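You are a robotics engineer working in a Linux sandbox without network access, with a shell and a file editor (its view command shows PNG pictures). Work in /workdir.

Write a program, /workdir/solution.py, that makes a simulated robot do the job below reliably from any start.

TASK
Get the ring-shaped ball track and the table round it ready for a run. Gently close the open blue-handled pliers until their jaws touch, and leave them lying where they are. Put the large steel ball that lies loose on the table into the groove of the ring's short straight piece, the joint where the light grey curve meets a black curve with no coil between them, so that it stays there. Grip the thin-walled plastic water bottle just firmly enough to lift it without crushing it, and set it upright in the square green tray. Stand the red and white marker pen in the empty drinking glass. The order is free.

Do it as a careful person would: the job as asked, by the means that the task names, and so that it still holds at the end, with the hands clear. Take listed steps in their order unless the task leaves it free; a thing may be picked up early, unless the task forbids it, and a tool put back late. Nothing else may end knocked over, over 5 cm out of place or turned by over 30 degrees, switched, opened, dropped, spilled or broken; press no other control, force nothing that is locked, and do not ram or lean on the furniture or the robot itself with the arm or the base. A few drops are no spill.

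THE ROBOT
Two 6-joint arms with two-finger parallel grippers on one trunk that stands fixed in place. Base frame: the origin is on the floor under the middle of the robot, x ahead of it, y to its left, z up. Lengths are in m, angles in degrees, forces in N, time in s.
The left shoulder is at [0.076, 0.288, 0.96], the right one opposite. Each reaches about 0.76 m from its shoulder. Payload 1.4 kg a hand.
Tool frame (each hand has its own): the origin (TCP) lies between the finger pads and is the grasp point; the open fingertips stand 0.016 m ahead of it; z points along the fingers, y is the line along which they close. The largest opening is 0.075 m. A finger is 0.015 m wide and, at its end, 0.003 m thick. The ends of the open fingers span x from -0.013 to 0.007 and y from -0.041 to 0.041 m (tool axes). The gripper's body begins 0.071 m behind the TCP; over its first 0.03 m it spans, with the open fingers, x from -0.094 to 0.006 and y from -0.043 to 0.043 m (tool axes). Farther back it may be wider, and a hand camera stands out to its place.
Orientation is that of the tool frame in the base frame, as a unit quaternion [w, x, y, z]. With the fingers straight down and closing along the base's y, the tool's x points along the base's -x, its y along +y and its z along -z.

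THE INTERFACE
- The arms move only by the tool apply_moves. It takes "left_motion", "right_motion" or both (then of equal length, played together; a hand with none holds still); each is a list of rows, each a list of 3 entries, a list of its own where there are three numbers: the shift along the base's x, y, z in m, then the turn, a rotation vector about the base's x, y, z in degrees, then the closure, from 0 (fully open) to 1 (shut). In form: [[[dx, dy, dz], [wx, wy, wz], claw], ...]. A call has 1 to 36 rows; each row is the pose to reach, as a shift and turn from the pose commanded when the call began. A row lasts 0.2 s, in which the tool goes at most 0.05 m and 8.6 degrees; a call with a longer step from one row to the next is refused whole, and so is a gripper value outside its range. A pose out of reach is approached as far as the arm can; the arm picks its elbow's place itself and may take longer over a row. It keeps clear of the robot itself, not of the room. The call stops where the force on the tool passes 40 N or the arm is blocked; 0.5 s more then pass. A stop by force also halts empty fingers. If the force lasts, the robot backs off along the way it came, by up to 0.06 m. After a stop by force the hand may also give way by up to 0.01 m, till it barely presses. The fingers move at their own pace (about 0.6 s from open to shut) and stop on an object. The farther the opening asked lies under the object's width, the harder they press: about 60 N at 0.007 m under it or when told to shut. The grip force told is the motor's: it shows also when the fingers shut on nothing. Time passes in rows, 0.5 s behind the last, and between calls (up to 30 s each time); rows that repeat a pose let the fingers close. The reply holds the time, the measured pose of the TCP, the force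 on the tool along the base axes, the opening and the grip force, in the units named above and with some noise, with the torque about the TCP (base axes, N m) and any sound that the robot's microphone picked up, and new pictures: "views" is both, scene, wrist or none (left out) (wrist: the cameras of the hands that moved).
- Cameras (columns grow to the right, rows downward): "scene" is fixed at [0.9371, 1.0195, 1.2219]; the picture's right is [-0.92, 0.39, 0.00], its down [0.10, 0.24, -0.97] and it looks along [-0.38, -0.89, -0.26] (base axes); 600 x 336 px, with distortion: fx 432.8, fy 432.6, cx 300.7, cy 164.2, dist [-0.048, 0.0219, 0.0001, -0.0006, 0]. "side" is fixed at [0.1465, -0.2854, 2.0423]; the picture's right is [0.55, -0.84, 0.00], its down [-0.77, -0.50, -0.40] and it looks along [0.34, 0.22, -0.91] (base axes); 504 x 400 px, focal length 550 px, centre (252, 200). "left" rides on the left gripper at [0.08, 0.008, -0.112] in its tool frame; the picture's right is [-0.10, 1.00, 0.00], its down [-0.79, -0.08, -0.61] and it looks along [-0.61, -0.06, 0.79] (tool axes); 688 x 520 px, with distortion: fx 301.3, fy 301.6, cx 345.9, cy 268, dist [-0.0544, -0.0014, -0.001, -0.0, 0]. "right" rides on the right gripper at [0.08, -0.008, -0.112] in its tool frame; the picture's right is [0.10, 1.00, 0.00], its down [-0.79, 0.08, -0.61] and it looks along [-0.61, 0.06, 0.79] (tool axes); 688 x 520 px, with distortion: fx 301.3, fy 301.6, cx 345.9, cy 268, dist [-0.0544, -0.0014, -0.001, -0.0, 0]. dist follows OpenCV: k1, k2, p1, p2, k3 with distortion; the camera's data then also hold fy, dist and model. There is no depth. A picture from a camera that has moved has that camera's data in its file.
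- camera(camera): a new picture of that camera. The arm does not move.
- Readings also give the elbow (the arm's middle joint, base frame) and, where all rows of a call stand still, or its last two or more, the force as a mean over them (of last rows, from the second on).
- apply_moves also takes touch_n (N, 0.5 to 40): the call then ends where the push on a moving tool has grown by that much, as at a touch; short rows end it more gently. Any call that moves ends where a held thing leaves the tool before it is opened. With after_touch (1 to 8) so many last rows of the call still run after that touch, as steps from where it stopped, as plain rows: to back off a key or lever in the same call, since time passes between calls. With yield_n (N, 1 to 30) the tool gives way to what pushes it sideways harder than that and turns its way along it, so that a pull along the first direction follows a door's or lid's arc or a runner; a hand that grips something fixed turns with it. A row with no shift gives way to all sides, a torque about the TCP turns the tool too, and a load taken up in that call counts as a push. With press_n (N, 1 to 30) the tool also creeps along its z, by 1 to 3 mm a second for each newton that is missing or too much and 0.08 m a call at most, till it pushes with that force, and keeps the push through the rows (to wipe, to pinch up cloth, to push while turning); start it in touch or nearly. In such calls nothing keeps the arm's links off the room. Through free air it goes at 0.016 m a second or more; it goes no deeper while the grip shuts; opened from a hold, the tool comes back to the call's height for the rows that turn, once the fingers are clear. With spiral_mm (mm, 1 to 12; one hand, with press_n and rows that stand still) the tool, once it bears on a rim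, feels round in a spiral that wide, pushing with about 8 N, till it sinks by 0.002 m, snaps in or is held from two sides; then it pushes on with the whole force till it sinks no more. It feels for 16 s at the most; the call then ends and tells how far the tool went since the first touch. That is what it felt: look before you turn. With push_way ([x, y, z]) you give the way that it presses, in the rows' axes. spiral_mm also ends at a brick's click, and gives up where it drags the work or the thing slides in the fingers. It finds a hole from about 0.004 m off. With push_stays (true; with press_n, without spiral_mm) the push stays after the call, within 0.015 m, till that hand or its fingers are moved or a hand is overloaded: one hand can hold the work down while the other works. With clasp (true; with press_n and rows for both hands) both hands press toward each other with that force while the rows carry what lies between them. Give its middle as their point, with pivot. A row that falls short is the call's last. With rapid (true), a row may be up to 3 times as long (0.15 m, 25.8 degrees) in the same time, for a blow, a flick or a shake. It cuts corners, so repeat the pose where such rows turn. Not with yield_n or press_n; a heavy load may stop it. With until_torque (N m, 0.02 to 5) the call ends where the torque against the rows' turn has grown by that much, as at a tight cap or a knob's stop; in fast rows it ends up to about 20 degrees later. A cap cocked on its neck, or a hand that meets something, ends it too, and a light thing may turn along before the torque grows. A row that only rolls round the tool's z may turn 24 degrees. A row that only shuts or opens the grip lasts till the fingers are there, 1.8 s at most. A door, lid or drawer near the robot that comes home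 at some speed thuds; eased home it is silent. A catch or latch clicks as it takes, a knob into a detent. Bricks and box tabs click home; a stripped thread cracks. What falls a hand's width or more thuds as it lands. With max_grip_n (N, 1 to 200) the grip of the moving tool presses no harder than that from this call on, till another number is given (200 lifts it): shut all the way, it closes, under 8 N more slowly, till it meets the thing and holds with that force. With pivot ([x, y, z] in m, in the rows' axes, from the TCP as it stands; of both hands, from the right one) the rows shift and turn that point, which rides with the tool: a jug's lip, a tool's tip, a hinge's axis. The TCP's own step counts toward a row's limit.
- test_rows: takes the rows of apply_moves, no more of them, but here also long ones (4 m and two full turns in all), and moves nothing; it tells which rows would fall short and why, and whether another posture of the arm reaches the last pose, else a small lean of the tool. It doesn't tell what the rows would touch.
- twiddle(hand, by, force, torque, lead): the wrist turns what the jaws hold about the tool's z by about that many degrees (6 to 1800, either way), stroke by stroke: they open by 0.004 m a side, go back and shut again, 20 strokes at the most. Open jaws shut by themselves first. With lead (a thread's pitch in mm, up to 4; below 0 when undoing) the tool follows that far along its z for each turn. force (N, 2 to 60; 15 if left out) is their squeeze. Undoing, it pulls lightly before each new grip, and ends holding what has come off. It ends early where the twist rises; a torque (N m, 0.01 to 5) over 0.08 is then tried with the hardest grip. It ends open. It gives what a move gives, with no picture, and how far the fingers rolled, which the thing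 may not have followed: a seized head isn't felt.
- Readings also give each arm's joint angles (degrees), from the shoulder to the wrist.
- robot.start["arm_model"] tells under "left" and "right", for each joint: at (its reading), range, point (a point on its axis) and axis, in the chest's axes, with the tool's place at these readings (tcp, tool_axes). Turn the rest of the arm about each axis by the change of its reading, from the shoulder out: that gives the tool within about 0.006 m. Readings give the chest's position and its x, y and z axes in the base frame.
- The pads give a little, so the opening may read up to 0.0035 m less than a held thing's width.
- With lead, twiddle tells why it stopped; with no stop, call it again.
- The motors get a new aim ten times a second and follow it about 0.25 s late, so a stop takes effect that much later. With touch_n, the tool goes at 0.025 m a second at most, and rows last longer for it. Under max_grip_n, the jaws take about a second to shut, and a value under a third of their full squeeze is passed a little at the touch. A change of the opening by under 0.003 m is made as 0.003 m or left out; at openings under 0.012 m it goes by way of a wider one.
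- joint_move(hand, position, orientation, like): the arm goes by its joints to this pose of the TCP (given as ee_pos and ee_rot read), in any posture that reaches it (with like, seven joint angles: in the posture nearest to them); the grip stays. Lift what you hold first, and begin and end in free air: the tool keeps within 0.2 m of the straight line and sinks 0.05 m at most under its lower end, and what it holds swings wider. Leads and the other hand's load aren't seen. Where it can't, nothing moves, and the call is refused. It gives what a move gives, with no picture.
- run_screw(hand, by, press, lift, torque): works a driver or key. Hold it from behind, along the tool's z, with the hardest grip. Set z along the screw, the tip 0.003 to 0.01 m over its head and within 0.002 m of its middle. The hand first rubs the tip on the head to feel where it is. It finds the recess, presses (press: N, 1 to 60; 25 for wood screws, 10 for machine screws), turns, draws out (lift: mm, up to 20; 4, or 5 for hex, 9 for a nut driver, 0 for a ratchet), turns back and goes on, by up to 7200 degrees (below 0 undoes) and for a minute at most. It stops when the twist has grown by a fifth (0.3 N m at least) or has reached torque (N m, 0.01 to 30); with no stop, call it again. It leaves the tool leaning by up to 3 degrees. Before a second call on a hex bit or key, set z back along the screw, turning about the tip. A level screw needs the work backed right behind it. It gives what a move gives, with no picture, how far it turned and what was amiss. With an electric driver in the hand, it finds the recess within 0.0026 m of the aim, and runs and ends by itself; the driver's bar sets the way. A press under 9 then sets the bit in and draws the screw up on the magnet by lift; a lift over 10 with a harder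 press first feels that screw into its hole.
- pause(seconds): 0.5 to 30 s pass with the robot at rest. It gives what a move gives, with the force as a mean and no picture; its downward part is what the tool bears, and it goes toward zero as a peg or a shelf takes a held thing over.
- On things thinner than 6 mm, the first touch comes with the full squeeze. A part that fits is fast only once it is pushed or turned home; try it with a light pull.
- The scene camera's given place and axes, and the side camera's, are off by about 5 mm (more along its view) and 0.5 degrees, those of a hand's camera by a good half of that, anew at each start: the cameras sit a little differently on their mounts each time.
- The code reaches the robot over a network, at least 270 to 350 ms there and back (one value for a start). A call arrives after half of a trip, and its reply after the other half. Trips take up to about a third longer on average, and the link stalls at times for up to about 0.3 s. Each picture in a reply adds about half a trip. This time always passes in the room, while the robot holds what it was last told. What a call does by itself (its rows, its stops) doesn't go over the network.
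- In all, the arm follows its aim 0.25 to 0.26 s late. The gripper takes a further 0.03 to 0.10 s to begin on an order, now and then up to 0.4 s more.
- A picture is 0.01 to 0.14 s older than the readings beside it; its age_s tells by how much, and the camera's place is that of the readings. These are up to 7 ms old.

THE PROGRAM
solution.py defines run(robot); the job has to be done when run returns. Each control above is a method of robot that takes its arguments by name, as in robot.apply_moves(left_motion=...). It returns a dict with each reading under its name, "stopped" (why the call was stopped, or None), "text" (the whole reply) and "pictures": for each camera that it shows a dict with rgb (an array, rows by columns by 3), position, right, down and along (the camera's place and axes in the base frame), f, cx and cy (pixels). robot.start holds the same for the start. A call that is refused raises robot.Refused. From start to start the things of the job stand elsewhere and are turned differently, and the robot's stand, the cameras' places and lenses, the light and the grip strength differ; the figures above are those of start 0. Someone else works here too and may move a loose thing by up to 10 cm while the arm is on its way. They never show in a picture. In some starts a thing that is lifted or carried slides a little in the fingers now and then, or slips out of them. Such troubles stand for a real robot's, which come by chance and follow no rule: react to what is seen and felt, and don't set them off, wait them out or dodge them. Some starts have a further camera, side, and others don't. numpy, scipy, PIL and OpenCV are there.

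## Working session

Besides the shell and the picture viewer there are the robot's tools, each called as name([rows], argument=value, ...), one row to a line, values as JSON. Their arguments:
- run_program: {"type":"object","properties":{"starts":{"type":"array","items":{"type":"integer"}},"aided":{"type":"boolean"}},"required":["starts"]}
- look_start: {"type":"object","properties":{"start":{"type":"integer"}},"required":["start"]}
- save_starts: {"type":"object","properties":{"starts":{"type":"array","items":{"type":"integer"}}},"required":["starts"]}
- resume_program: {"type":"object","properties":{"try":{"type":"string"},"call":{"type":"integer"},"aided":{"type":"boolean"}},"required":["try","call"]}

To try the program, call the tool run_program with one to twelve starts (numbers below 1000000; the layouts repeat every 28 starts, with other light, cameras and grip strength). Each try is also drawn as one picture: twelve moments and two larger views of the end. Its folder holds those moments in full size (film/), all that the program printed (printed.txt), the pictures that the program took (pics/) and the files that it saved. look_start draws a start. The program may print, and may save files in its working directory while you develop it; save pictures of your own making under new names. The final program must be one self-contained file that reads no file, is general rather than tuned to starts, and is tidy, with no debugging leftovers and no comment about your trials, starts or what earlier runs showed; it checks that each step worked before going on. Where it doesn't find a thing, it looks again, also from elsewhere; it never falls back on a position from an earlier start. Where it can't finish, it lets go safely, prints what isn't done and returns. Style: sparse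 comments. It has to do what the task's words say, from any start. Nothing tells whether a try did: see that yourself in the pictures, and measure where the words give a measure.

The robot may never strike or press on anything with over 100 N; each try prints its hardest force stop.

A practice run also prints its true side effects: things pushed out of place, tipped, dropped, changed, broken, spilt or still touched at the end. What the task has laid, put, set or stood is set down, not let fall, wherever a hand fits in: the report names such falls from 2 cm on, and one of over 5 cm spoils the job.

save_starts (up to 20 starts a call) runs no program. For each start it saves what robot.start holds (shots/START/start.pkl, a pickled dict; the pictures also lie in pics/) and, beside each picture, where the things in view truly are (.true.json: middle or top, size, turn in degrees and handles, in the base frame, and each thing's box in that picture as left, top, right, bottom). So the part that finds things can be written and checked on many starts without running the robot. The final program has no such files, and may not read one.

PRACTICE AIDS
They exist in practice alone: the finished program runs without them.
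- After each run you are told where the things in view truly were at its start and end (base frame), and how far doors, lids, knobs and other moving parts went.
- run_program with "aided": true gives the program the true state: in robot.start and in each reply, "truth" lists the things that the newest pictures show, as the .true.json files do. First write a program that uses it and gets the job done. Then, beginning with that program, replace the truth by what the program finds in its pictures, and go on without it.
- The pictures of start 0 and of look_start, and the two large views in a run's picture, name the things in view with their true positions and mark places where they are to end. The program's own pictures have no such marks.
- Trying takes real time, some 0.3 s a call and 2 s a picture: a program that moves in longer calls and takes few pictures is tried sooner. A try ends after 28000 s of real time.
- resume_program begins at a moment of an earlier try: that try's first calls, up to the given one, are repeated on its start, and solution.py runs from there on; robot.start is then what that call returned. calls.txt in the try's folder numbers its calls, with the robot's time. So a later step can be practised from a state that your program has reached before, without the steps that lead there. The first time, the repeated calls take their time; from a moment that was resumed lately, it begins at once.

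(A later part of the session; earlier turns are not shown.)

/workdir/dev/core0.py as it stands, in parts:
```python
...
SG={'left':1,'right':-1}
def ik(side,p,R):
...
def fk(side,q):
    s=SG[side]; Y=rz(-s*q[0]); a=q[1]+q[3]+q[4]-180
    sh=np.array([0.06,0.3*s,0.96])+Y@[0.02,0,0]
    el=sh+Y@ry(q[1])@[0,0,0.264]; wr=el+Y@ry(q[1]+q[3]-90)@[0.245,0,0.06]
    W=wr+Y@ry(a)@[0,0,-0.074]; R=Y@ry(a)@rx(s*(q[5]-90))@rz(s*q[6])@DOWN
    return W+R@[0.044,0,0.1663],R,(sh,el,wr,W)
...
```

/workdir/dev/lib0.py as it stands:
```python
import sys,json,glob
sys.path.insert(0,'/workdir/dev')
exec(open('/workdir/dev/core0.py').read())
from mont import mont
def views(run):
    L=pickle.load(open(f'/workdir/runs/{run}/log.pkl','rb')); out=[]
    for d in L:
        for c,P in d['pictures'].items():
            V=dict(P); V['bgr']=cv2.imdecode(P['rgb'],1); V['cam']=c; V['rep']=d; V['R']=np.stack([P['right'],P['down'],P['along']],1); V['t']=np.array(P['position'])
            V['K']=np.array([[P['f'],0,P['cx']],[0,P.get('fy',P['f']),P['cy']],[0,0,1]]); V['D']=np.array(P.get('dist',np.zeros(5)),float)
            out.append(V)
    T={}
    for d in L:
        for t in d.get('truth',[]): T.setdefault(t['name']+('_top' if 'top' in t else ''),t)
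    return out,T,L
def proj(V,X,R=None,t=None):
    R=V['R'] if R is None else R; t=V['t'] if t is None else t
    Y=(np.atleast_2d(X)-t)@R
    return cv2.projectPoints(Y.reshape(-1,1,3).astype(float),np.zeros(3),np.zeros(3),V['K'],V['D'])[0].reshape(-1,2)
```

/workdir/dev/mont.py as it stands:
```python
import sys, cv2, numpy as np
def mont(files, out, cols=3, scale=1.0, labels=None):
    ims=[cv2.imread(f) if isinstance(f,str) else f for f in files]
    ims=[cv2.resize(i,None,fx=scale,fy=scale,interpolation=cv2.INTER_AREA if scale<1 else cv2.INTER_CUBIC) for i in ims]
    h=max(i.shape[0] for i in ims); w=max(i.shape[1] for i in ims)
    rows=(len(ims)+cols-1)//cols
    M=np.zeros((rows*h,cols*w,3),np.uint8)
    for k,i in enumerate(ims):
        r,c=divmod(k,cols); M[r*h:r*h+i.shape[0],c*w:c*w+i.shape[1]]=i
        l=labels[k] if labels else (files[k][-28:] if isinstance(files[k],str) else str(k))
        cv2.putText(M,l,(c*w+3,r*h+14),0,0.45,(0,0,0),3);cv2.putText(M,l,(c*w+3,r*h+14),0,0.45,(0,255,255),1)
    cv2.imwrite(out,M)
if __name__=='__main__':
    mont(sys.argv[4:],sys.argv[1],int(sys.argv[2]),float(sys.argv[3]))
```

View /tmp/a.png

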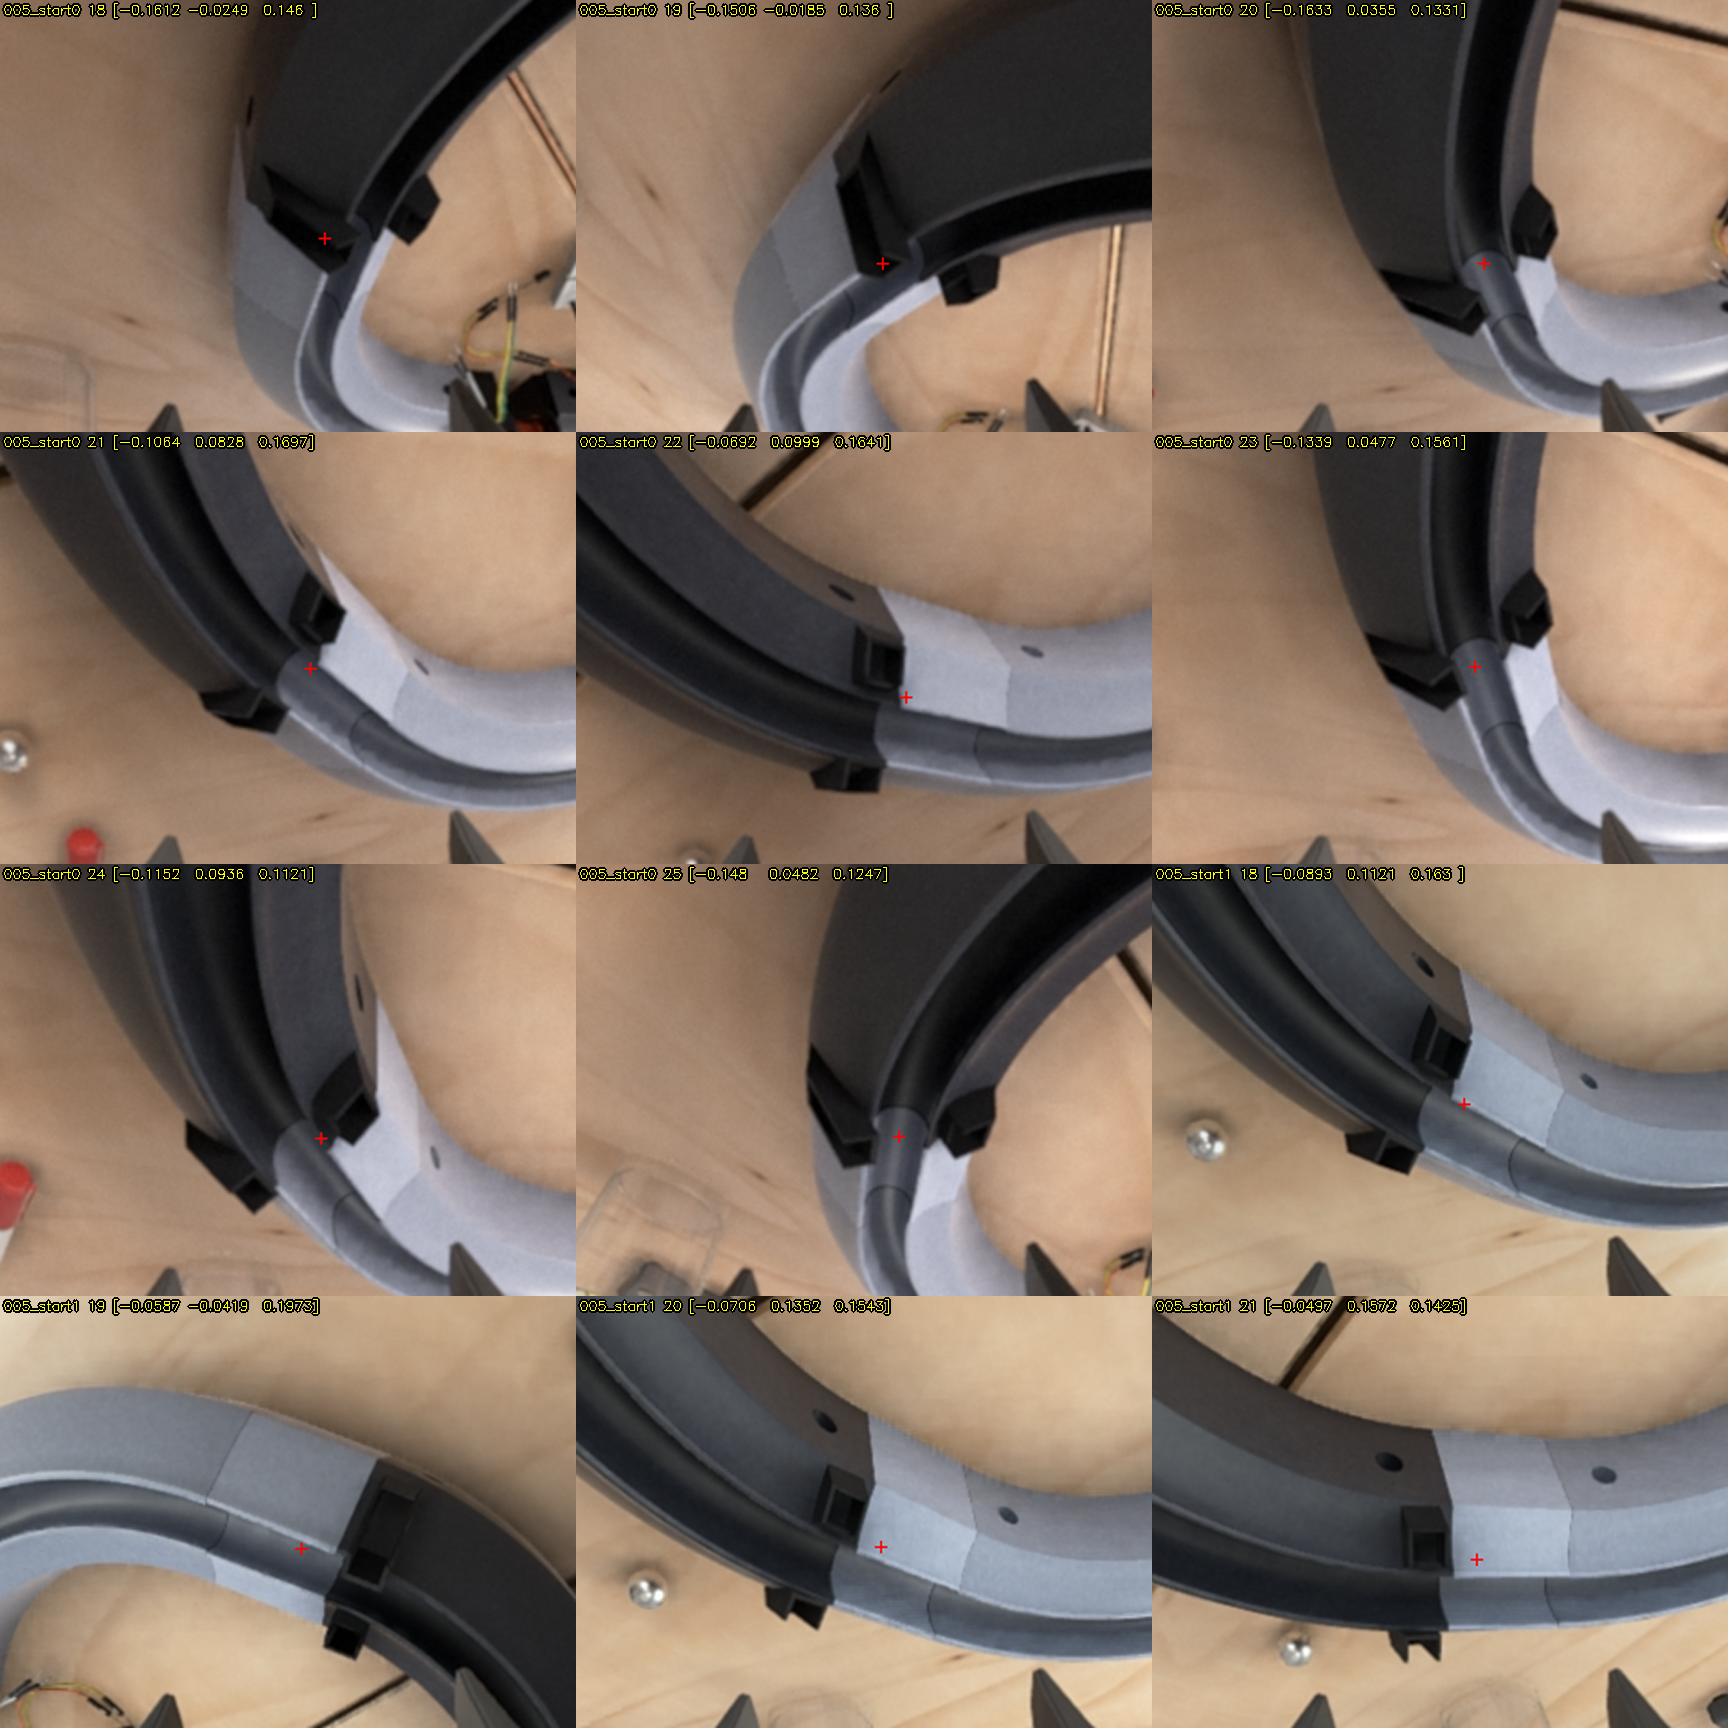

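```bash
cd /workdir; cat > dev/sfm.py <<'E'
exec(open('/workdir/dev/lib0.py').read())
import scipy.sparse as sp, scipy.sparse.linalg as spl, time
def gmask(cam):
    m=np.full((520,688),255,np.uint8)
    if cam=='right': pl=[(260,205),(80,380),(150,520),(520,520),(565,385),(420,222),(405,240),(405,405),(340,405),(340,365),(250,365),(275,220)]
    else: pl=[(262,218),(118,372),(170,520),(560,520),(606,380),(425,205),(410,220),(428,360),(345,360),(345,400),(285,400),(282,235)]
    cv2.fillPoly(m,[np.array(pl,np.int32)],0); return cv2.erode(m,np.ones((13,13),np.uint8))
def norm(V,u): return cv2.undistortPoints(np.asarray(u,float).reshape(-1,1,2),V['K'],V['D']).reshape(-1,2)
def feats(V):
    g=cv2.cvtColor(V['bgr'],cv2.COLOR_BGR2GRAY); g=cv2.createCLAHE(3,(6,6)).apply(cv2.GaussianBlur(g,(0,0),0.7))
    k,d=cv2.SIFT_create(2500,contrastThreshold=0.02).detectAndCompute(g,gmask(V['cam']))
    V['u']=np.array([p.pt for p in k])-0.25; V['d']=np.sqrt(d/d.sum(1,keepdims=True)); V['n']=norm(V,V['u'])
def hom(n): return np.c_[n,np.ones(len(n))]
def epi(A,B,RA,tA,RB,tB):
    a=hom(A)@RA.T; b=hom(B)@RB.T; a/=np.linalg.norm(a,axis=1)[:,None]; b/=np.linalg.norm(b,axis=1)[:,None]
    n=np.cross(tB-tA,a); n/=np.linalg.norm(n,axis=1)[:,None]; return a,b,n
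def tri(ts,ds):
    A=np.eye(3)[None]-ds[:,:,None]*ds[:,None,:]; return np.linalg.solve(A.sum(0)+1e-9*np.eye(3),np.einsum('nij,nj->i',A,ts))
def tracks(Vs,gate,ratio,ransac):
    par={}
    def find(x):
        for _ in range(10000):
            if par.setdefault(x,x)==x: return x
            x=par[x]
    for i,A in enumerate(Vs):
        for j in range(i):
            B=Vs[j]; S=A['d']@B['d'].T
            a,b,n=epi(A['n'],B['n'],A['Rt'],A['tt'],B['Rt'],B['tt'])
            S[np.abs(n@b.T)>gate]=0
            m=S.argmax(1); s1=S[np.arange(len(S)),m]; mu=S.argmax(0)[m]==np.arange(len(S)); S[np.arange(len(S)),m]=0; s2=S.max(1)
            ok=np.where(mu&(np.sqrt(2-2*s1+1e-6)<ratio*np.sqrt(2-2*s2))&(s1>0.9))[0]
            if ransac:
                if len(ok)<20: continue
                E,inl=cv2.findEssentialMat(A['n'][ok],B['n'][m[ok]],np.eye(3),cv2.RANSAC,0.999,1/300)
                if inl is None or inl.sum()<16: continue
                ok=ok[inl.ravel()>0]
            for k in ok: par[find((i,k))]=find((j,m[k]))
    G={}
    for x in list(par): G.setdefault(find(x),[]).append(x)
    return [g for g in G.values() if len({i for i,_ in g})==len(g)>=3]
def ba(Vs,obs,X,fixed,iters=25,w0=1):
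    ci=np.array([o[0] for o in obs]);pi=np.array([o[1] for o in obs]);uv=np.array([o[2] for o in obs]); wt=np.array([o[3] for o in obs]); N=len(Vs);M=len(X)
    R=np.array([V['Rt'] for V in Vs]);t=np.array([V['tt'] for V in Vs]);R0=np.array([V['R'] for V in Vs]);t0=np.array([V['t'] for V in Vs]);X0=X.copy()
    for it in range(iters):
        D=X[pi]-t[ci];Y=np.einsum('nji,nj->ni',R[ci],D);z=np.maximum(Y[:,2],0.02);r=(Y[:,:2]/z[:,None]-uv)*301
        e=np.linalg.norm(r,axis=1);c=max(1,12*0.7**it);w=wt/np.sqrt(1+(e/c)**2)
        P=np.zeros((len(Y),2,3));P[:,0,0]=P[:,1,1]=301/z;P[:,:,2]=-301*Y[:,:2]/z[:,None]**2
        JX=np.einsum('nab,ncb->nac',P,R[ci])*w[:,None,None];Jw=np.cross(JX,D[:,None,:])
        J=np.concatenate([Jw,-JX,JX],2);cols=np.c_[ci[:,None]*6+np.arange(6),6*N+pi[:,None]*3+np.arange(3)]
        A=sp.csr_matrix((J.ravel(),(np.repeat(np.arange(2*len(Y)),9),np.repeat(cols,2,0).ravel())),shape=(2*len(Y),6*N+3*M))
        pw=np.r_[np.tile([1/0.08]*3+[1/0.03]*3,N)*w0,np.repeat(np.where(fixed,1/0.0005,0.3),3)]
        pr=np.r_[np.c_[Rot.from_matrix(R@R0.transpose(0,2,1)).as_rotvec(),t-t0].ravel(),((X-X0)*fixed[:,None]).ravel()]
        d=spl.spsolve((A.T@A+sp.diags(pw**2)).tocsc(),-(A.T@(r*w[:,None]).ravel()+pw**2*pr))
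        dc=d[:6*N].reshape(N,6);R=Rot.from_rotvec(dc[:,:3]).as_matrix()@R;t=t+dc[:,3:];X=X+d[6*N:].reshape(-1,3)
    for k,V in enumerate(Vs): V['Rt']=R[k];V['tt']=t[k];V['nobs']=int(((ci==k)&(e<1.5)).sum())
    print('obs',len(e),'median',np.median(e),'inl',(e<1.5).mean(),'anchors',np.round(np.sort(e[fixed[pi]])[::4],1)); return X
def blob(V,mask,u,rad,amin):
    n,l,st,c=cv2.connectedComponentsWithStats(mask.astype(np.uint8))
    k=[i for i in range(1,n) if st[i,4]>amin and np.linalg.norm(c[i]-u)<rad]
    if not k: return None
    m=(l==max(k,key=lambda i:st[i,4])).astype(np.uint8)
    if (cv2.dilate(m,np.ones((7,7),np.uint8))&(gmask(V['cam'])==0)).any() or m[:2].any() or m[:,:2].any() or m[:,-2:].any() or m[-2:].any(): return None
    return m
def solve(run):
    Vs,T,L=views(run); Vs=[V for V in Vs if V['cam'] in SG]
    for V in Vs: feats(V); V['Rt']=V['R'].copy(); V['tt']=V['t'].copy()
    for gate,ratio,rs in((0.12,0.8,True),(0.006,0.8,False)):
        G=tracks(Vs,gate,ratio,rs); obs=[];X=[]
        for g in G:
            ds=np.array([Vs[i]['Rt']@np.r_[Vs[i]['n'][k],1] for i,k in g]);ds/=np.linalg.norm(ds,axis=1)[:,None];ts=np.array([Vs[i]['tt'] for i,k in g])
            x=tri(ts,ds)
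            if (((x-ts)*ds).sum(1)).min()<0.08 or (ds@ds.T).min()>0.995: continue
            obs+=[(i,len(X),Vs[i]['n'][k],1) for i,k in g]; X.append(x)
        X=ba(Vs,obs,np.array(X),np.zeros(len(X),bool))
    pickle.dump((Vs,T,X,obs),open(f'/tmp/{run}.sfm','wb'))
if __name__=='__main__':
    for r in sys.argv[1:]:
        t=time.time(); solve(r); print(time.time()-t)
E
(timeout 500 python3 dev/sfm.py 005_start0 > /tmp/s0.txt 2>&1 &) ; timeout 500 python3 dev/sfm.py 005_start1; sleep 5; cat /tmp/s0.txt
```

```text
obs 9467 median 0.367412546210135 inl 0.8974331889722192 anchors []
obs 10240 median 0.41349256749513874 inl 0.84892578125 anchors []
224.84748029708862
obs 9974 median 0.4342883994811483 inl 0.8649488670543413 anchors []
obs 10153 median 0.4670099752441196 inl 0.8334482418989462 anchors []
160.2567479610443
```

```bash
cd /workdir; cat > dev/gauge.py <<'E'
exec(open('/workdir/dev/sfm.py').read().split("if __name__")[0])
from scipy.optimize import least_squares
def rays(V,u):
    d=hom(norm(V,u))@V['Rt'].T; return d/np.linalg.norm(d,axis=1)[:,None]
def rtri(ts,ds):
    ts=np.array(ts);ds=np.array(ds);ok=np.ones(len(ts),bool)
    for _ in range(4):
        x=tri(ts[ok],ds[ok]); e=np.linalg.norm(np.cross(x-ts,ds),axis=1); ok=e<max(0.001,np.median(e)*2)
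    return x,np.median(e),ok.sum()
def load(run):
    Vs,T,X,obs=pickle.load(open(f'/tmp/{run}.sfm','rb'))
    lid=np.array(T['lid']['centre'] if 'lid' in T else np.r_[T['water bottle']['centre'][:2],0.96]); ball=np.array(T['large steel ball']['centre']); tray=np.array(T['pin tray']['centre'])
    out=[]
    for name,P in(('lid',lid),('ball',ball),('tray',tray)):
        ts=[];ds=[]
        for V in Vs:
            u=proj(V,P,V['Rt'],V['tt'])[0]; hsv=cv2.cvtColor(cv2.GaussianBlur(V['bgr'],(0,0),0.7),cv2.COLOR_BGR2HSV); dist=np.linalg.norm(P-V['tt'])
            if (P-V['tt'])@V['Rt'][:,2]<0.3*dist or V['nobs']<25: continue
            if name=='lid': m=blob(V,(hsv[...,0]>19)&(hsv[...,0]<35)&(hsv[...,1]>140),u,25,60)
            elif name=='tray': m=blob(V,(hsv[...,0]>50)&(hsv[...,0]<95)&(hsv[...,1]>70),u,25,600)
            else:
                f=cv2.GaussianBlur(V['bgr'].astype(np.float32),(0,0),0.7); s=(f[...,2]-f[...,0])/(f.sum(2)+10); x,y=np.round(u).astype(int)
                if not(30<x<650 and 30<y<490): continue
                m=blob(V,cv2.morphologyEx((s<0.6*np.median(s[y-28:y+28,x-28:x+28])).astype(np.uint8),cv2.MORPH_CLOSE,np.ones((3,3))),u,25,30)
                if m is not None and m.sum()>4*(301*0.009/dist)**2*1.3: m=None
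            if m is None: continue
            c=cv2.convexHull(cv2.findNonZero(m)); m=cv2.fillConvexPoly(m,c,1); uu=np.argwhere(m)[:,::-1]; d=rays(V,uu); w=(d@V['Rt'][:,2])**3; d=(d*w[:,None]).sum(0)
            ts.append(V['tt']);ds.append(d/np.linalg.norm(d))
        x,e,n=rtri(ts,ds); print(name,x-P,e,n); out.append((x,P))
    tb=X[(np.abs(X[:,2]-0.75)<0.025)&(np.linalg.norm(X[:,:2]-[0.6,0.0],axis=1)<0.45)]
    def f(v):
        S=lambda x: (1+v[6])*Rot.from_rotvec(v[:3]).apply(x-ball)+ball+v[3:6]
        return np.r_[(S(tb)[:,2]-0.75)/0.001,((S(out[0][0])-lid)/0.0002),((S(out[1][0])-ball)*[1,1,0.2]/0.0002),(S(out[2][0])-tray)[:2]/0.0003]
    v=np.zeros(7)
    for sc in(10,3,1): v=least_squares(f,v,loss='cauchy',f_scale=sc,x_scale=0.01).x
    print('gauge',v,len(tb),np.median(np.abs(f(v)[:-8])),f(v)[-8:]*0.2)
    Rg=Rot.from_rotvec(v[:3]).as_matrix(); S=lambda x:(1+v[6])*(x-ball)@Rg.T+ball+v[3:6]
    for V in Vs: V['Rt']=Rg@V['Rt'];V['tt']=S(V['tt'])
    for V in Vs: V.pop('d')
    pickle.dump((Vs,T,S(X),obs),open(f'/workdir/dev/{run}.gt','wb'))
    return Vs,T,S(X)
for run in('005_start0','005_start1'):
    Vs,T,X=load(run)
    for V in Vs[::3]:
        h=V['cam'];q=V['rep'][h+'_joint angles'];p,R,_=fk(h,q); dR=V['Rt']@V['R'].T
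        print(h[0],V['nobs'],np.round(q).astype(int)[[0,1,3,4,5,6]],'rot(tool)',np.round(R.T@Rot.from_matrix(dR).as_rotvec(degrees=True),1),'dcam',np.round((V['tt']-V['t'])*1e3,0),'dtcp',np.round((V['tt']+dR@(p-V['t'])-p)*1e3,0))
E
timeout 500 python3 dev/gauge.py
```

```text
lid [-0.0064 -0.0111 -0.0055] 0.004212344995191127 5
ball [ 0.0089 -0.0022  0.0007] 0.00033126905849017866 27
tray [-0.0004 -0.0049 -0.0083] 0.0006571367215912142 8
gauge [-0.0282  0.0139  1.0796 -0.     -0.245  -0.009  -0.9997] 518 0.0014145401709964034 [-170.9111   57.0224 -209.9484    0.0015 -244.9768   -1.7995  -21.2939   -0.0008]
r 231 [ 0 27 93 60 90  0] rot(tool) [  0.7  -2.4 -57.1] dcam [ 253.  148. -246.] dtcp [ 214.  212. -244.]
l 161 [15 37 62 65 76  8] rot(tool) [-13.  -15.1 -63.3] dcam [ 181. -352. -289.] dtcp [ 168. -240. -294.]
l 229 [ 12  43  56  51  86 -65] rot(tool) [-15.3  24.5 -58.9] dcam [  15. -474. -282.] dtcp [  71. -372. -280.]
l 162 [ 47  40  55  70  94 -93] rot(tool) [  5.4  15.  -64.1] dcam [  85. -195. -341.] dtcp [ 164. -199. -339.]
l 278 [ 35  31  66  52 110 -47] rot(tool) [ -8.   34.4 -54.6] dcam [ 129. -329. -344.] dtcp [ 161. -221. -343.]
l 306 [19 42 67 55 76 49] rot(tool) [ -0.3 -20.1 -63.3] dcam [ 168. -243. -260.] dtcp [ 113. -163. -266.]
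l 161 [ 17  46  70  29 100 -19] rot(tool) [-29.5  19.1 -54.9] dcam [  77. -390. -174.] dtcp [  58. -260. -175.]
l 184 [ 12  62  34  56  90 -16] rot(tool) [-26.4   7.7 -59.6] dcam [  48. -403. -197.] dtcp [  34. -277. -200.]
r 317 [ 21  22 111   6  85  88] rot(tool) [  2.4  37.8 -43.1] dcam [ 176. -128. -231.] dtcp [ 156.  -24. -232.]
r 101 [ 31  63  32  67  98 -71] rot(tool) [  2.7 -20.1 -53.3] dcam [   9.  -20. -250.] dtcp [ -66.  -42. -249.]
r 274 [20 41 59 62 82 94] rot(tool) [  8.2  16.6 -54.1] dcam [ 104. -146. -322.] dtcp [ 117.  -75. -321.]
r 229 [ 64  29  78  49 119 -45] rot(tool) [  3.  -36.1 -44.9] dcam [ 258. -137. -320.] dtcp [ 163. -140. -316.]
r 167 [ 41  49  26  82  81 -48] rot(tool) [-20.6 -11.6 -52. ] dcam [ 131.  -73. -345.] dtcp [  29. -117. -344.]
lid [-0.007  -0.0073  0.007 ] 0.00031156071264051925 4
ball [ 0.0027 -0.0037  0.0086] 0.0002723527775138618 26
tray [-0.0032 -0.0041  0.0033] 0.001096342601358609 7
gauge [-0.0144  0.0134  1.1725 -0.     -0.     -0.009  -0.9995] 493 0.0019462633160660658 [-203.8039  309.0326 -209.8897    0.0014   -0.0003   -1.799   -22.57    185.9704]
r 362 [26  8 84 88 90 26] rot(tool) [ -1.3   0.1 -68.1] dcam [ 323.  255. -393.] dtcp [ 264.  325. -391.]
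l 171 [  -2   31   74   66   63 -107] rot(tool) [-24.5  15.9 -60.6] dcam [  -5. -321. -263.] dtcp [ 114. -266. -260.]
l 407 [20 44 30 82 88 64] rot(tool) [-10.  -23.3 -62.5] dcam [ 115.   23. -385.] dtcp [  23.   94. -389.]
l 354 [  9 -21 121  48  70 -99] rot(tool) [-13.3  34.8 -55.5] dcam [ 173. -272. -343.] dtcp [ 274. -200. -341.]
l 408 [ 29 -13 106  58 103 -51] rot(tool) [ -7.9  32.4 -58.1] dcam [ 246. -221. -388.] dtcp [ 282. -113. -390.]
l 262 [ 24   7 105  45  76  39] rot(tool) [-10.8 -25.5 -61.1] dcam [ 277.  -44. -296.] dtcp [ 238.   69. -301.]
l 204 [ 10  56  46  57  70 -51] rot(tool) [-29.7   5.2 -60.3] dcam [ -17. -210. -195.] dtcp [  56.  -96. -197.]
l 228 [ 18  55  50  48 104  26] rot(tool) [-33.    1.2 -58.4] dcam [  54.  -53. -184.] dtcp [ -36.   51. -189.]
r 121 [ 48  21  96  39 106  47] rot(tool) [-31.2   7.8 -60.6] dcam [ 294.   87. -225.] dtcp [ 205.  192. -224.]
r 103 [ 18  29  81  40  81 -51] rot(tool) [-27.9 -22.2 -58.4] dcam [  53.  345. -254.] dtcp [ -82.  333. -254.]
r 156 [ 35  -6 107  42  99 -77] rot(tool) [  0.5 -41.7 -54.1] dcam [ 155.  320. -386.] dtcp [  47.  289. -387.]
r 306 [28  4 89 70 91 56] rot(tool) [-13.   15.9 -65.4] dcam [ 295.  178. -373.] dtcp [ 247.  285. -371.]
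r 268 [ 7 14 99 37 70 80] rot(tool) [ 11.8  36.8 -56.2] dcam [ 142.  208. -336.] dtcp [ 112.  307. -334.]
```

```bash
cd /workdir; python3 - <<'E'
s=open('dev/gauge.py').read()
s=s.replace("v=least_squares(f,v,loss='cauchy',f_scale=sc,x_scale=0.01).x","v=least_squares(lambda v:f(v)/(1+v[6]),v,loss='cauchy',f_scale=sc,x_scale=0.01,bounds=(-0.05,0.05)).x")
s=s.replace("np.round(q).astype(int)[[0,1,3,4,5,6]]","' '.join('%4d'%x for x in np.array(q)[[0,1,3,4,5,6]])")
open('dev/gauge.py','w').write(s)
E
timeout 500 python3 dev/gauge.py
```

```text
lid [-0.0064 -0.0111 -0.0055] 0.004212344995191127 5
ball [ 0.0089 -0.0022  0.0007] 0.00033126905849017866 27
tray [-0.0004 -0.0049 -0.0083] 0.0006571367215912142 8
gauge [-0.0188  0.0148  0.0383 -0.009   0.0019  0.0018  0.0033] 518 4.185887499905949 [-0.0842  0.0505  0.225   0.0152 -0.0332  0.4913  0.1106 -1.7446]
r 231    0   26   93   60   90    0 rot(tool) [ 1.5 -1.9  2.6] dcam [-2.  2.  2.] dtcp [ 2. -4.  4.]
l 161   15   36   62   65   76    7 rot(tool) [-0.4  1.  -7.3] dcam [-5. -3. 12.] dtcp [-4.  7.  7.]
l 229   11   43   56   51   86  -64 rot(tool) [ 1.2  0.4 -6.9] dcam [-13.   7.  -1.] dtcp [-6.  9.  2.]
l 162   47   39   54   69   93  -93 rot(tool) [ 1.5 -0.1 -6.5] dcam [-8. 13.  1.] dtcp [-5.  8.  2.]
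l 278   35   31   66   52  109  -47 rot(tool) [ 1.   0.9 -6. ] dcam [-12.   5.  -1.] dtcp [-6.  7.  1.]
l 306   18   41   67   55   76   48 rot(tool) [-1.2  0.5 -7.3] dcam [ 5. -3. 11.] dtcp [-1.  6.  6.]
l 161   17   46   69   28   99  -19 rot(tool) [ 0.4  1.4 -6.4] dcam [-9. -2. -1.] dtcp [-6.  6. -1.]
l 184   12   62   33   55   90  -15 rot(tool) [ 0.4  1.3 -6.6] dcam [-8. -3.  3.] dtcp [-5.  5.  1.]
r 317   21   22  111    6   85   87 rot(tool) [-1.  -1.2  2. ] dcam [ 1.  1. 10.] dtcp [ 1. -3. 11.]
r 101   31   63   31   66   98  -71 rot(tool) [2.  0.9 2.5] dcam [-11.  -1.   2.] dtcp [-3. -1.  3.]
r 274   19   40   59   62   81   93 rot(tool) [-1.1 -1.5  2. ] dcam [5. 4. 5.] dtcp [ 5. -0.  6.]
r 229   64   29   78   49  118  -45 rot(tool) [2.4 0.2 2.5] dcam [-19.   1.  -2.] dtcp [-12.   3.   2.]
r 167   40   48   26   82   81  -47 rot(tool) [2.1 0.5 1.8] dcam [-14.   7.   6.] dtcp [-7.  7.  6.]
lid [-0.007  -0.0073  0.007 ] 0.00031156071264051925 4
ball [ 0.0027 -0.0037  0.0086] 0.0002723527775138618 26
tray [-0.0032 -0.0041  0.0033] 0.001096342601358609 7
gauge [-0.0011  0.0236  0.0166 -0.003   0.0036 -0.0057  0.    ] 493 2.7631455557151074 [ 0.0404 -0.03   -3.0785 -0.0117 -0.0191  0.5664 -0.9368  0.0857]
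r 362   26    8   84   87   89   26 rot(tool) [-0.9 -0.5 -1.9] dcam [ 0. -1. -4.] dtcp [ 1.  4. -3.]
l 171   -2   31   73   65   63 -107 rot(tool) [ 2.1 -1.5 -2.5] dcam [ 0. -2. -8.] dtcp [-1. -3. -4.]
l 407   19   44   29   82   87   64 rot(tool) [-2.4  1.1 -1.4] dcam [ 9.  6. -2.] dtcp [ 4.  9. -6.]
l 354    8  -20  121   48   70  -98 rot(tool) [ 2.3 -1.1 -2.1] dcam [  1.  -0. -11.] dtcp [ -2.  -1. -10.]
l 408   29  -12  105   58  103  -50 rot(tool) [ 2.4  1.  -0.7] dcam [ 5.  3. -5.] dtcp [ 2.  4. -8.]
l 262   23    6  105   45   76   38 rot(tool) [-1.5  1.9 -1.5] dcam [8. 3. 1.] dtcp [ 5.  6. -4.]
l 204   10   55   45   57   70  -51 rot(tool) [ 2.2  1.1 -2.4] dcam [ 2.  2. -3.] dtcp [ 1.  2. -5.]
l 228   17   54   49   48  103   26 rot(tool) [-0.8  2.6 -0.5] dcam [7. 4. 0.] dtcp [ 4.  6. -5.]
r 121   47   20   96   39  105   46 rot(tool) [-0.5  0.2 -2.3] dcam [ 1. -3. -2.] dtcp [ 0.  2. -2.]
r 103   17   28   80   39   80  -51 rot(tool) [ 0.1 -0.8 -2.3] dcam [4. 3. 0.] dtcp [1. 5. 1.]
r 156   34   -5  106   41   99  -77 rot(tool) [ 0.4 -0.7 -2.1] dcam [1. 7. 0.] dtcp [-2.  7. -1.]
r 306   27    3   89   69   90   55 rot(tool) [-0.7  0.  -2.3] dcam [-2. -3. -2.] dtcp [-0.  1. -1.]
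r 268    6   13   99   37   70   79 rot(tool) [-0.5  0.2 -2.3] dcam [-4. -4. -3.] dtcp [-1. -2. -0.]
```

```bash
cd /workdir; cat > dev/kinfit.py <<'E'
exec(open('/workdir/dev/lib0.py').read())
from scipy.optimize import least_squares
IDX=[0,1,3,4,5,6]
def torq(h,q):
    def U(q):
        p,R,(sh,el,wr,W)=fk(h,q)
        return 9.81*(1.47*(sh[2]+el[2])/2+0.98*(el[2]+wr[2])/2+0.47*(wr[2]+W[2])/2+0.4*W[2]+0.6*(W+R@[0.005,0,0.07])[2])
    return np.array([-(U(q+np.eye(7)[i]*0.01)-U(q))/np.radians(0.01) for i in IDX])
data=[]
for run in('005_start0','005_start1'):
    Vs,T,X,obs=pickle.load(open(f'/workdir/dev/{run}.gt','rb')); L=pickle.load(open(f'/workdir/runs/{run}/log.pkl','rb'))
    D=[]
    for V in Vs:
        h=V['cam']; r=V['rep']
        if V['nobs']<90 or r['tag']=='start': continue
        q=ik(h,np.array(r[h+'_ee_pos']),Rot.from_quat(r[h+'_ee_rot'],scalar_first=True).as_matrix())
        k=[i for i,d in enumerate(L) if d.get('hand')==h and np.abs(np.array(d['qcmd'])-q).max()<2.5][0]; qc=L[k]['qcmd']; qp=[d['qcmd'] for d in L[:k] if d.get('hand')==h][-1]
        p,R,_=fk(h,q)
        D.append(dict(h=h,q=q,tq=torq(h,q),dq=(qc-q)[IDX],mv=np.sign(qc-qp)[IDX],Rm=R.T@V['R'],tm=R.T@(V['t']-p),Rt=V['Rt'],tt=V['tt']))
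    data.append(D)
def fit(use):
  for D in data:
    def res(v):
        Rg=Rot.from_rotvec(v[:3]*0.01).as_matrix(); out=[]
        for d in D:
            w=v[7:].reshape(2,-1)[int(d['h']=='right')]; q=d['q'].copy(); q[IDX]+=w[:6]+use[0]*w[12:18]*d['tq']+use[1]*w[18:24]*d['mv']+use[2]*w[24:30]*np.tanh(d['tq']/0.05)+use[3]*w[30:36]*d['dq']
            p,R,_=fk(d['h'],q); Rc=R@Rot.from_rotvec(w[6:9],degrees=True).as_matrix()@d['Rm']; tc=p+R@(d['tm']+w[9:12]*1e-3)
            c=np.array([0.6,0,0.75]); tt=(1+v[6]*0.01)*Rg@(d['tt']-c)+c+v[3:6]*1e-3
            out.append(np.r_[R.T@Rot.from_matrix(Rg@d['Rt']@Rc.T).as_rotvec(degrees=True)/0.2,(tt-tc)*1e3])
        return np.array(out)
    pw=np.r_[[1/2]*3,[1/10]*3,1/2,np.tile(np.r_[[1/3]*6,[1/0.3]*3,[1/2]*3,[1]*24],2)]
    v=least_squares(lambda v:np.r_[res(v).ravel(),v*pw],np.zeros(len(pw)),loss='soft_l1',max_nfev=12).x
    r=res(v); print(use,'rms deg',np.sqrt((r[:,:3]**2).mean(0))*0.2,'mm',np.sqrt((r[:,3:]**2).mean(0)),'gauge',np.round(v[:7],1))
    for w in v[7:].reshape(2,-1): print('   off',np.round(w[:6],1),'mount',np.round(w[6:12],1),*[np.round(w[12+6*i:18+6*i],2) for i in range(4) if use[i]])
for use in([0,0,0,0],[1,0,0,0],[1,1,0,0],[1,1,1,0],[1,0,1,1]): fit(use)
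E
time timeout 550 python3 dev/kinfit.py
```

```text
[0, 0, 0, 0] rms deg [0.1286 0.1289 0.1186] mm [0.7849 1.2717 0.7991] gauge [-0.   0.4  0.5 -1.   3.  -1.5 -2.3]
   off [-0.8  0.7 -0.2  1.2 -0.3  5.7] mount [-0.1 -0.1 -0.6 -1.  -0.8 -1.1]
   off [ 0.7  0.1  0.7 -1.9  1.5  3.1] mount [ 0.2 -0.1 -0.6 -2.5  2.8 -0.7]
[0, 0, 0, 0] rms deg [0.1127 0.1297 0.1335] mm [0.7508 0.9049 0.491 ] gauge [ 0.6  0.5  2.2 -6.4 12.  -0.5 -0.2]
   off [-1.4  0.1  0.1  3.  -0.3  0.9] mount [ 0.  -0.3 -0.  -3.4  0.3  2.2]
   off [ 1.   0.   0.4 -0.7 -1.1 -2.2] mount [ 0.1 -0.1 -0.  -3.4  0.9  1. ]
[1, 0, 0, 0] rms deg [0.253  0.1899 0.4352] mm [4.2568 2.8376 2.9636] gauge [ 0.2  0.1 -0.3  0.3  0.1 -0.2 -0.8]
   off [-0.7 -0.1 -0.   1.2 -0.3  3.9] mount [-0.   0.  -2.5 -0.1 -0.6 -0.2] [-0.    0.01 -0.05  0.66  0.    0.  ]
   off [ 0.1 -0.4 -0.  -0.3  1.2  1.5] mount [ 0.3 -0.1  0.9  0.   0.2 -0.1] [-0.    0.02 -0.08 -0.18 -0.02  0.  ]
[1, 0, 0, 0] rms deg [0.1661 0.1819 0.1891] mm [1.997  1.9721 2.428 ] gauge [-0.6 -0.7  1.1 -0.5  0.3 -0.1  0.7]
   off [-0.7  0.7 -0.   1.6 -0.7  0.5] mount [ 0.  -0.2 -0.6 -0.9  0.1  0.1] [ 0.    0.02 -0.11  0.64 -0.1  -0.01]
   off [ 0.5 -1.   0.1 -0.5 -0.1 -1.8] mount [ 0.  -0.1 -0.8 -0.3 -0.3  0. ] [ 0.    0.06  0.14 -0.47  0.02 -0.  ]
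[1, 1, 0, 0] rms deg [0.3032 0.2112 0.4872] mm [4.9582 3.5096 3.8066] gauge [ 0.3  0.  -0.3  0.2  0.1 -0.2 -0.6]
   off [-0.7 -0.2  0.   1.  -0.2  3.2] mount [-0.   0.  -2.1 -0.1 -0.5 -0.2] [-0.   -0.02  0.08  0.55 -0.    0.  ] [-0.06  0.02  0.03  0.01 -0.03  0.12]
   off [-0.  -0.2 -0.  -0.3  1.   1.4] mount [ 0.2 -0.2  0.9  0.   0.2 -0. ] [-0.   -0.02 -0.08 -0.12 -0.    0.  ] [-0.07  0.2   0.01 -0.03  0.07  0.01]
[1, 1, 0, 0] rms deg [0.119  0.1644 0.174 ] mm [1.5965 1.2472 1.8579] gauge [-0.5 -0.4  1.3 -1.1  0.9 -0.2  0.8]
   off [-0.8  0.8 -0.   2.2 -0.7  0.7] mount [-0.  -0.2 -0.4 -1.8 -0.   0.3] [ 0.    0.02 -0.19  0.61 -0.15 -0.02] [-0.11 -0.05  0.12  0.12 -0.05 -0.08]
   off [ 0.4 -1.6  0.2 -0.3 -0.4 -2.2] mount [ 0.1 -0.2 -0.5 -1.  -0.4 -0. ] [-0.    0.12  0.11 -0.39  0.07 -0.02] [ 0.06  0.01  0.06  0.06  0.01 -0.03]
[1, 1, 1, 0] rms deg [0.1643 0.133  0.4365] mm [3.3887 2.5889 2.49  ] gauge [ 0.2  0.3 -0.1  0.3  0.1 -0.2 -0.9]
   off [-0.4 -0.1 -0.1  1.  -0.2  3.8] mount [-0.2 -0.1 -1.9 -0.2 -0.8 -0.2] [-0.    0.06 -0.21  0.59 -0.02  0.  ] [-0.04 -0.02  0.04  0.05 -0.04 -0.14] [ 0.   -0.06 -0.05  0.99  0.08  0.04]
   off [ 0.2 -0.4 -0.  -0.3  1.3  1.7] mount [ 0.3 -0.1  0.7 -0.1  0.4 -0.1] [-0.    0.04 -0.02 -0.06 -0.01  0.  ] [-0.02  0.09 -0.02 -0.09  0.03 -0.01] [-0.   -0.35 -0.04 -0.26 -0.    0.06]
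[1, 1, 1, 0] rms deg [0.0594 0.0522 0.0848] mm [0.601  0.6748 0.3583] gauge [ 0.5  1.   2.4 -6.9 13.1 -2.6 -0. ]
   off [-1.6  0.  -0.2  2.7 -0.4  0.9] mount [-0.  -0.3 -0.  -3.   0.3  1.3] [ 0.    0.04  0.03  0.34  0.22 -0.01] [-0.1  -0.02  0.03  0.   -0.04 -0.07] [ 0.    0.   -0.02  0.23  0.14 -0.09]
   off [ 1.1 -0.2 -0.  -0.3 -1.2 -2.2] mount [ 0.1 -0.1 -0.  -3.3  0.7  2.3] [-0.    0.05 -0.01  0.11  0.1  -0.02] [-0.05 -0.02  0.03 -0.   -0.05 -0.1 ] [ 0.   -0.02 -0.   -0.03  0.09 -0.32]
[1, 0, 1, 1] rms deg [0.3257 0.3187 2.5818] mm [6.2906 4.9915 4.7383] gauge [ 0.3  0.  -0.   0.1  0.  -0.1 -0.4]
   off [-0.5 -0.1  0.   0.5 -0.1  1.8] mount [-0.  -0.  -1.1 -0.  -0.3 -0.1] [ 0.   -0.04  0.16  0.29 -0.    0.  ] [-0.   -0.08  0.02  0.47  0.05  0.03] [-0.03 -0.04  0.05 -0.01 -0.01  0.03]
   off [-0.3 -0.2 -0.  -0.1  0.7  1. ] mount [ 0.2 -0.1  0.7  0.   0.1 -0. ] [-0.   -0.   -0.11 -0.05 -0.    0.  ] [ 0.   -0.15 -0.02 -0.08 -0.02  0.  ] [-0.03  0.18 -0.06 -0.    0.01  0.03]
[1, 0, 1, 1] rms deg [0.1493 0.1799 0.1601] mm [1.9007 1.8238 2.2003] gauge [-0.5 -0.7  1.  -0.6  0.3 -0.1  0.9]
   off [-0.7  0.5 -0.1  1.  -0.6  0.5] mount [ 0.  -0.2 -0.6 -0.9  0.1  0.1] [-0.    0.01 -0.17  0.43 -0.04 -0.  ] [ 0.    0.46 -0.05  1.01 -0.04 -0.04] [-0.41 -0.08  0.07  0.1  -0.09 -0.03]
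   off [ 0.5 -0.7  0.1 -0.3 -0.2 -1.7] mount [ 0.  -0.1 -0.7 -0.3 -0.3  0. ] [ 0.    0.07  0.18 -0.33  0.01 -0.  ] [-0.   -0.71  0.11 -0.32  0.02 -0.07] [-0.21  0.21 -0.    0.18 -0.04 -0.05]
real	0m49.084s
user	0m59.037s
sys	0m0.099s
```

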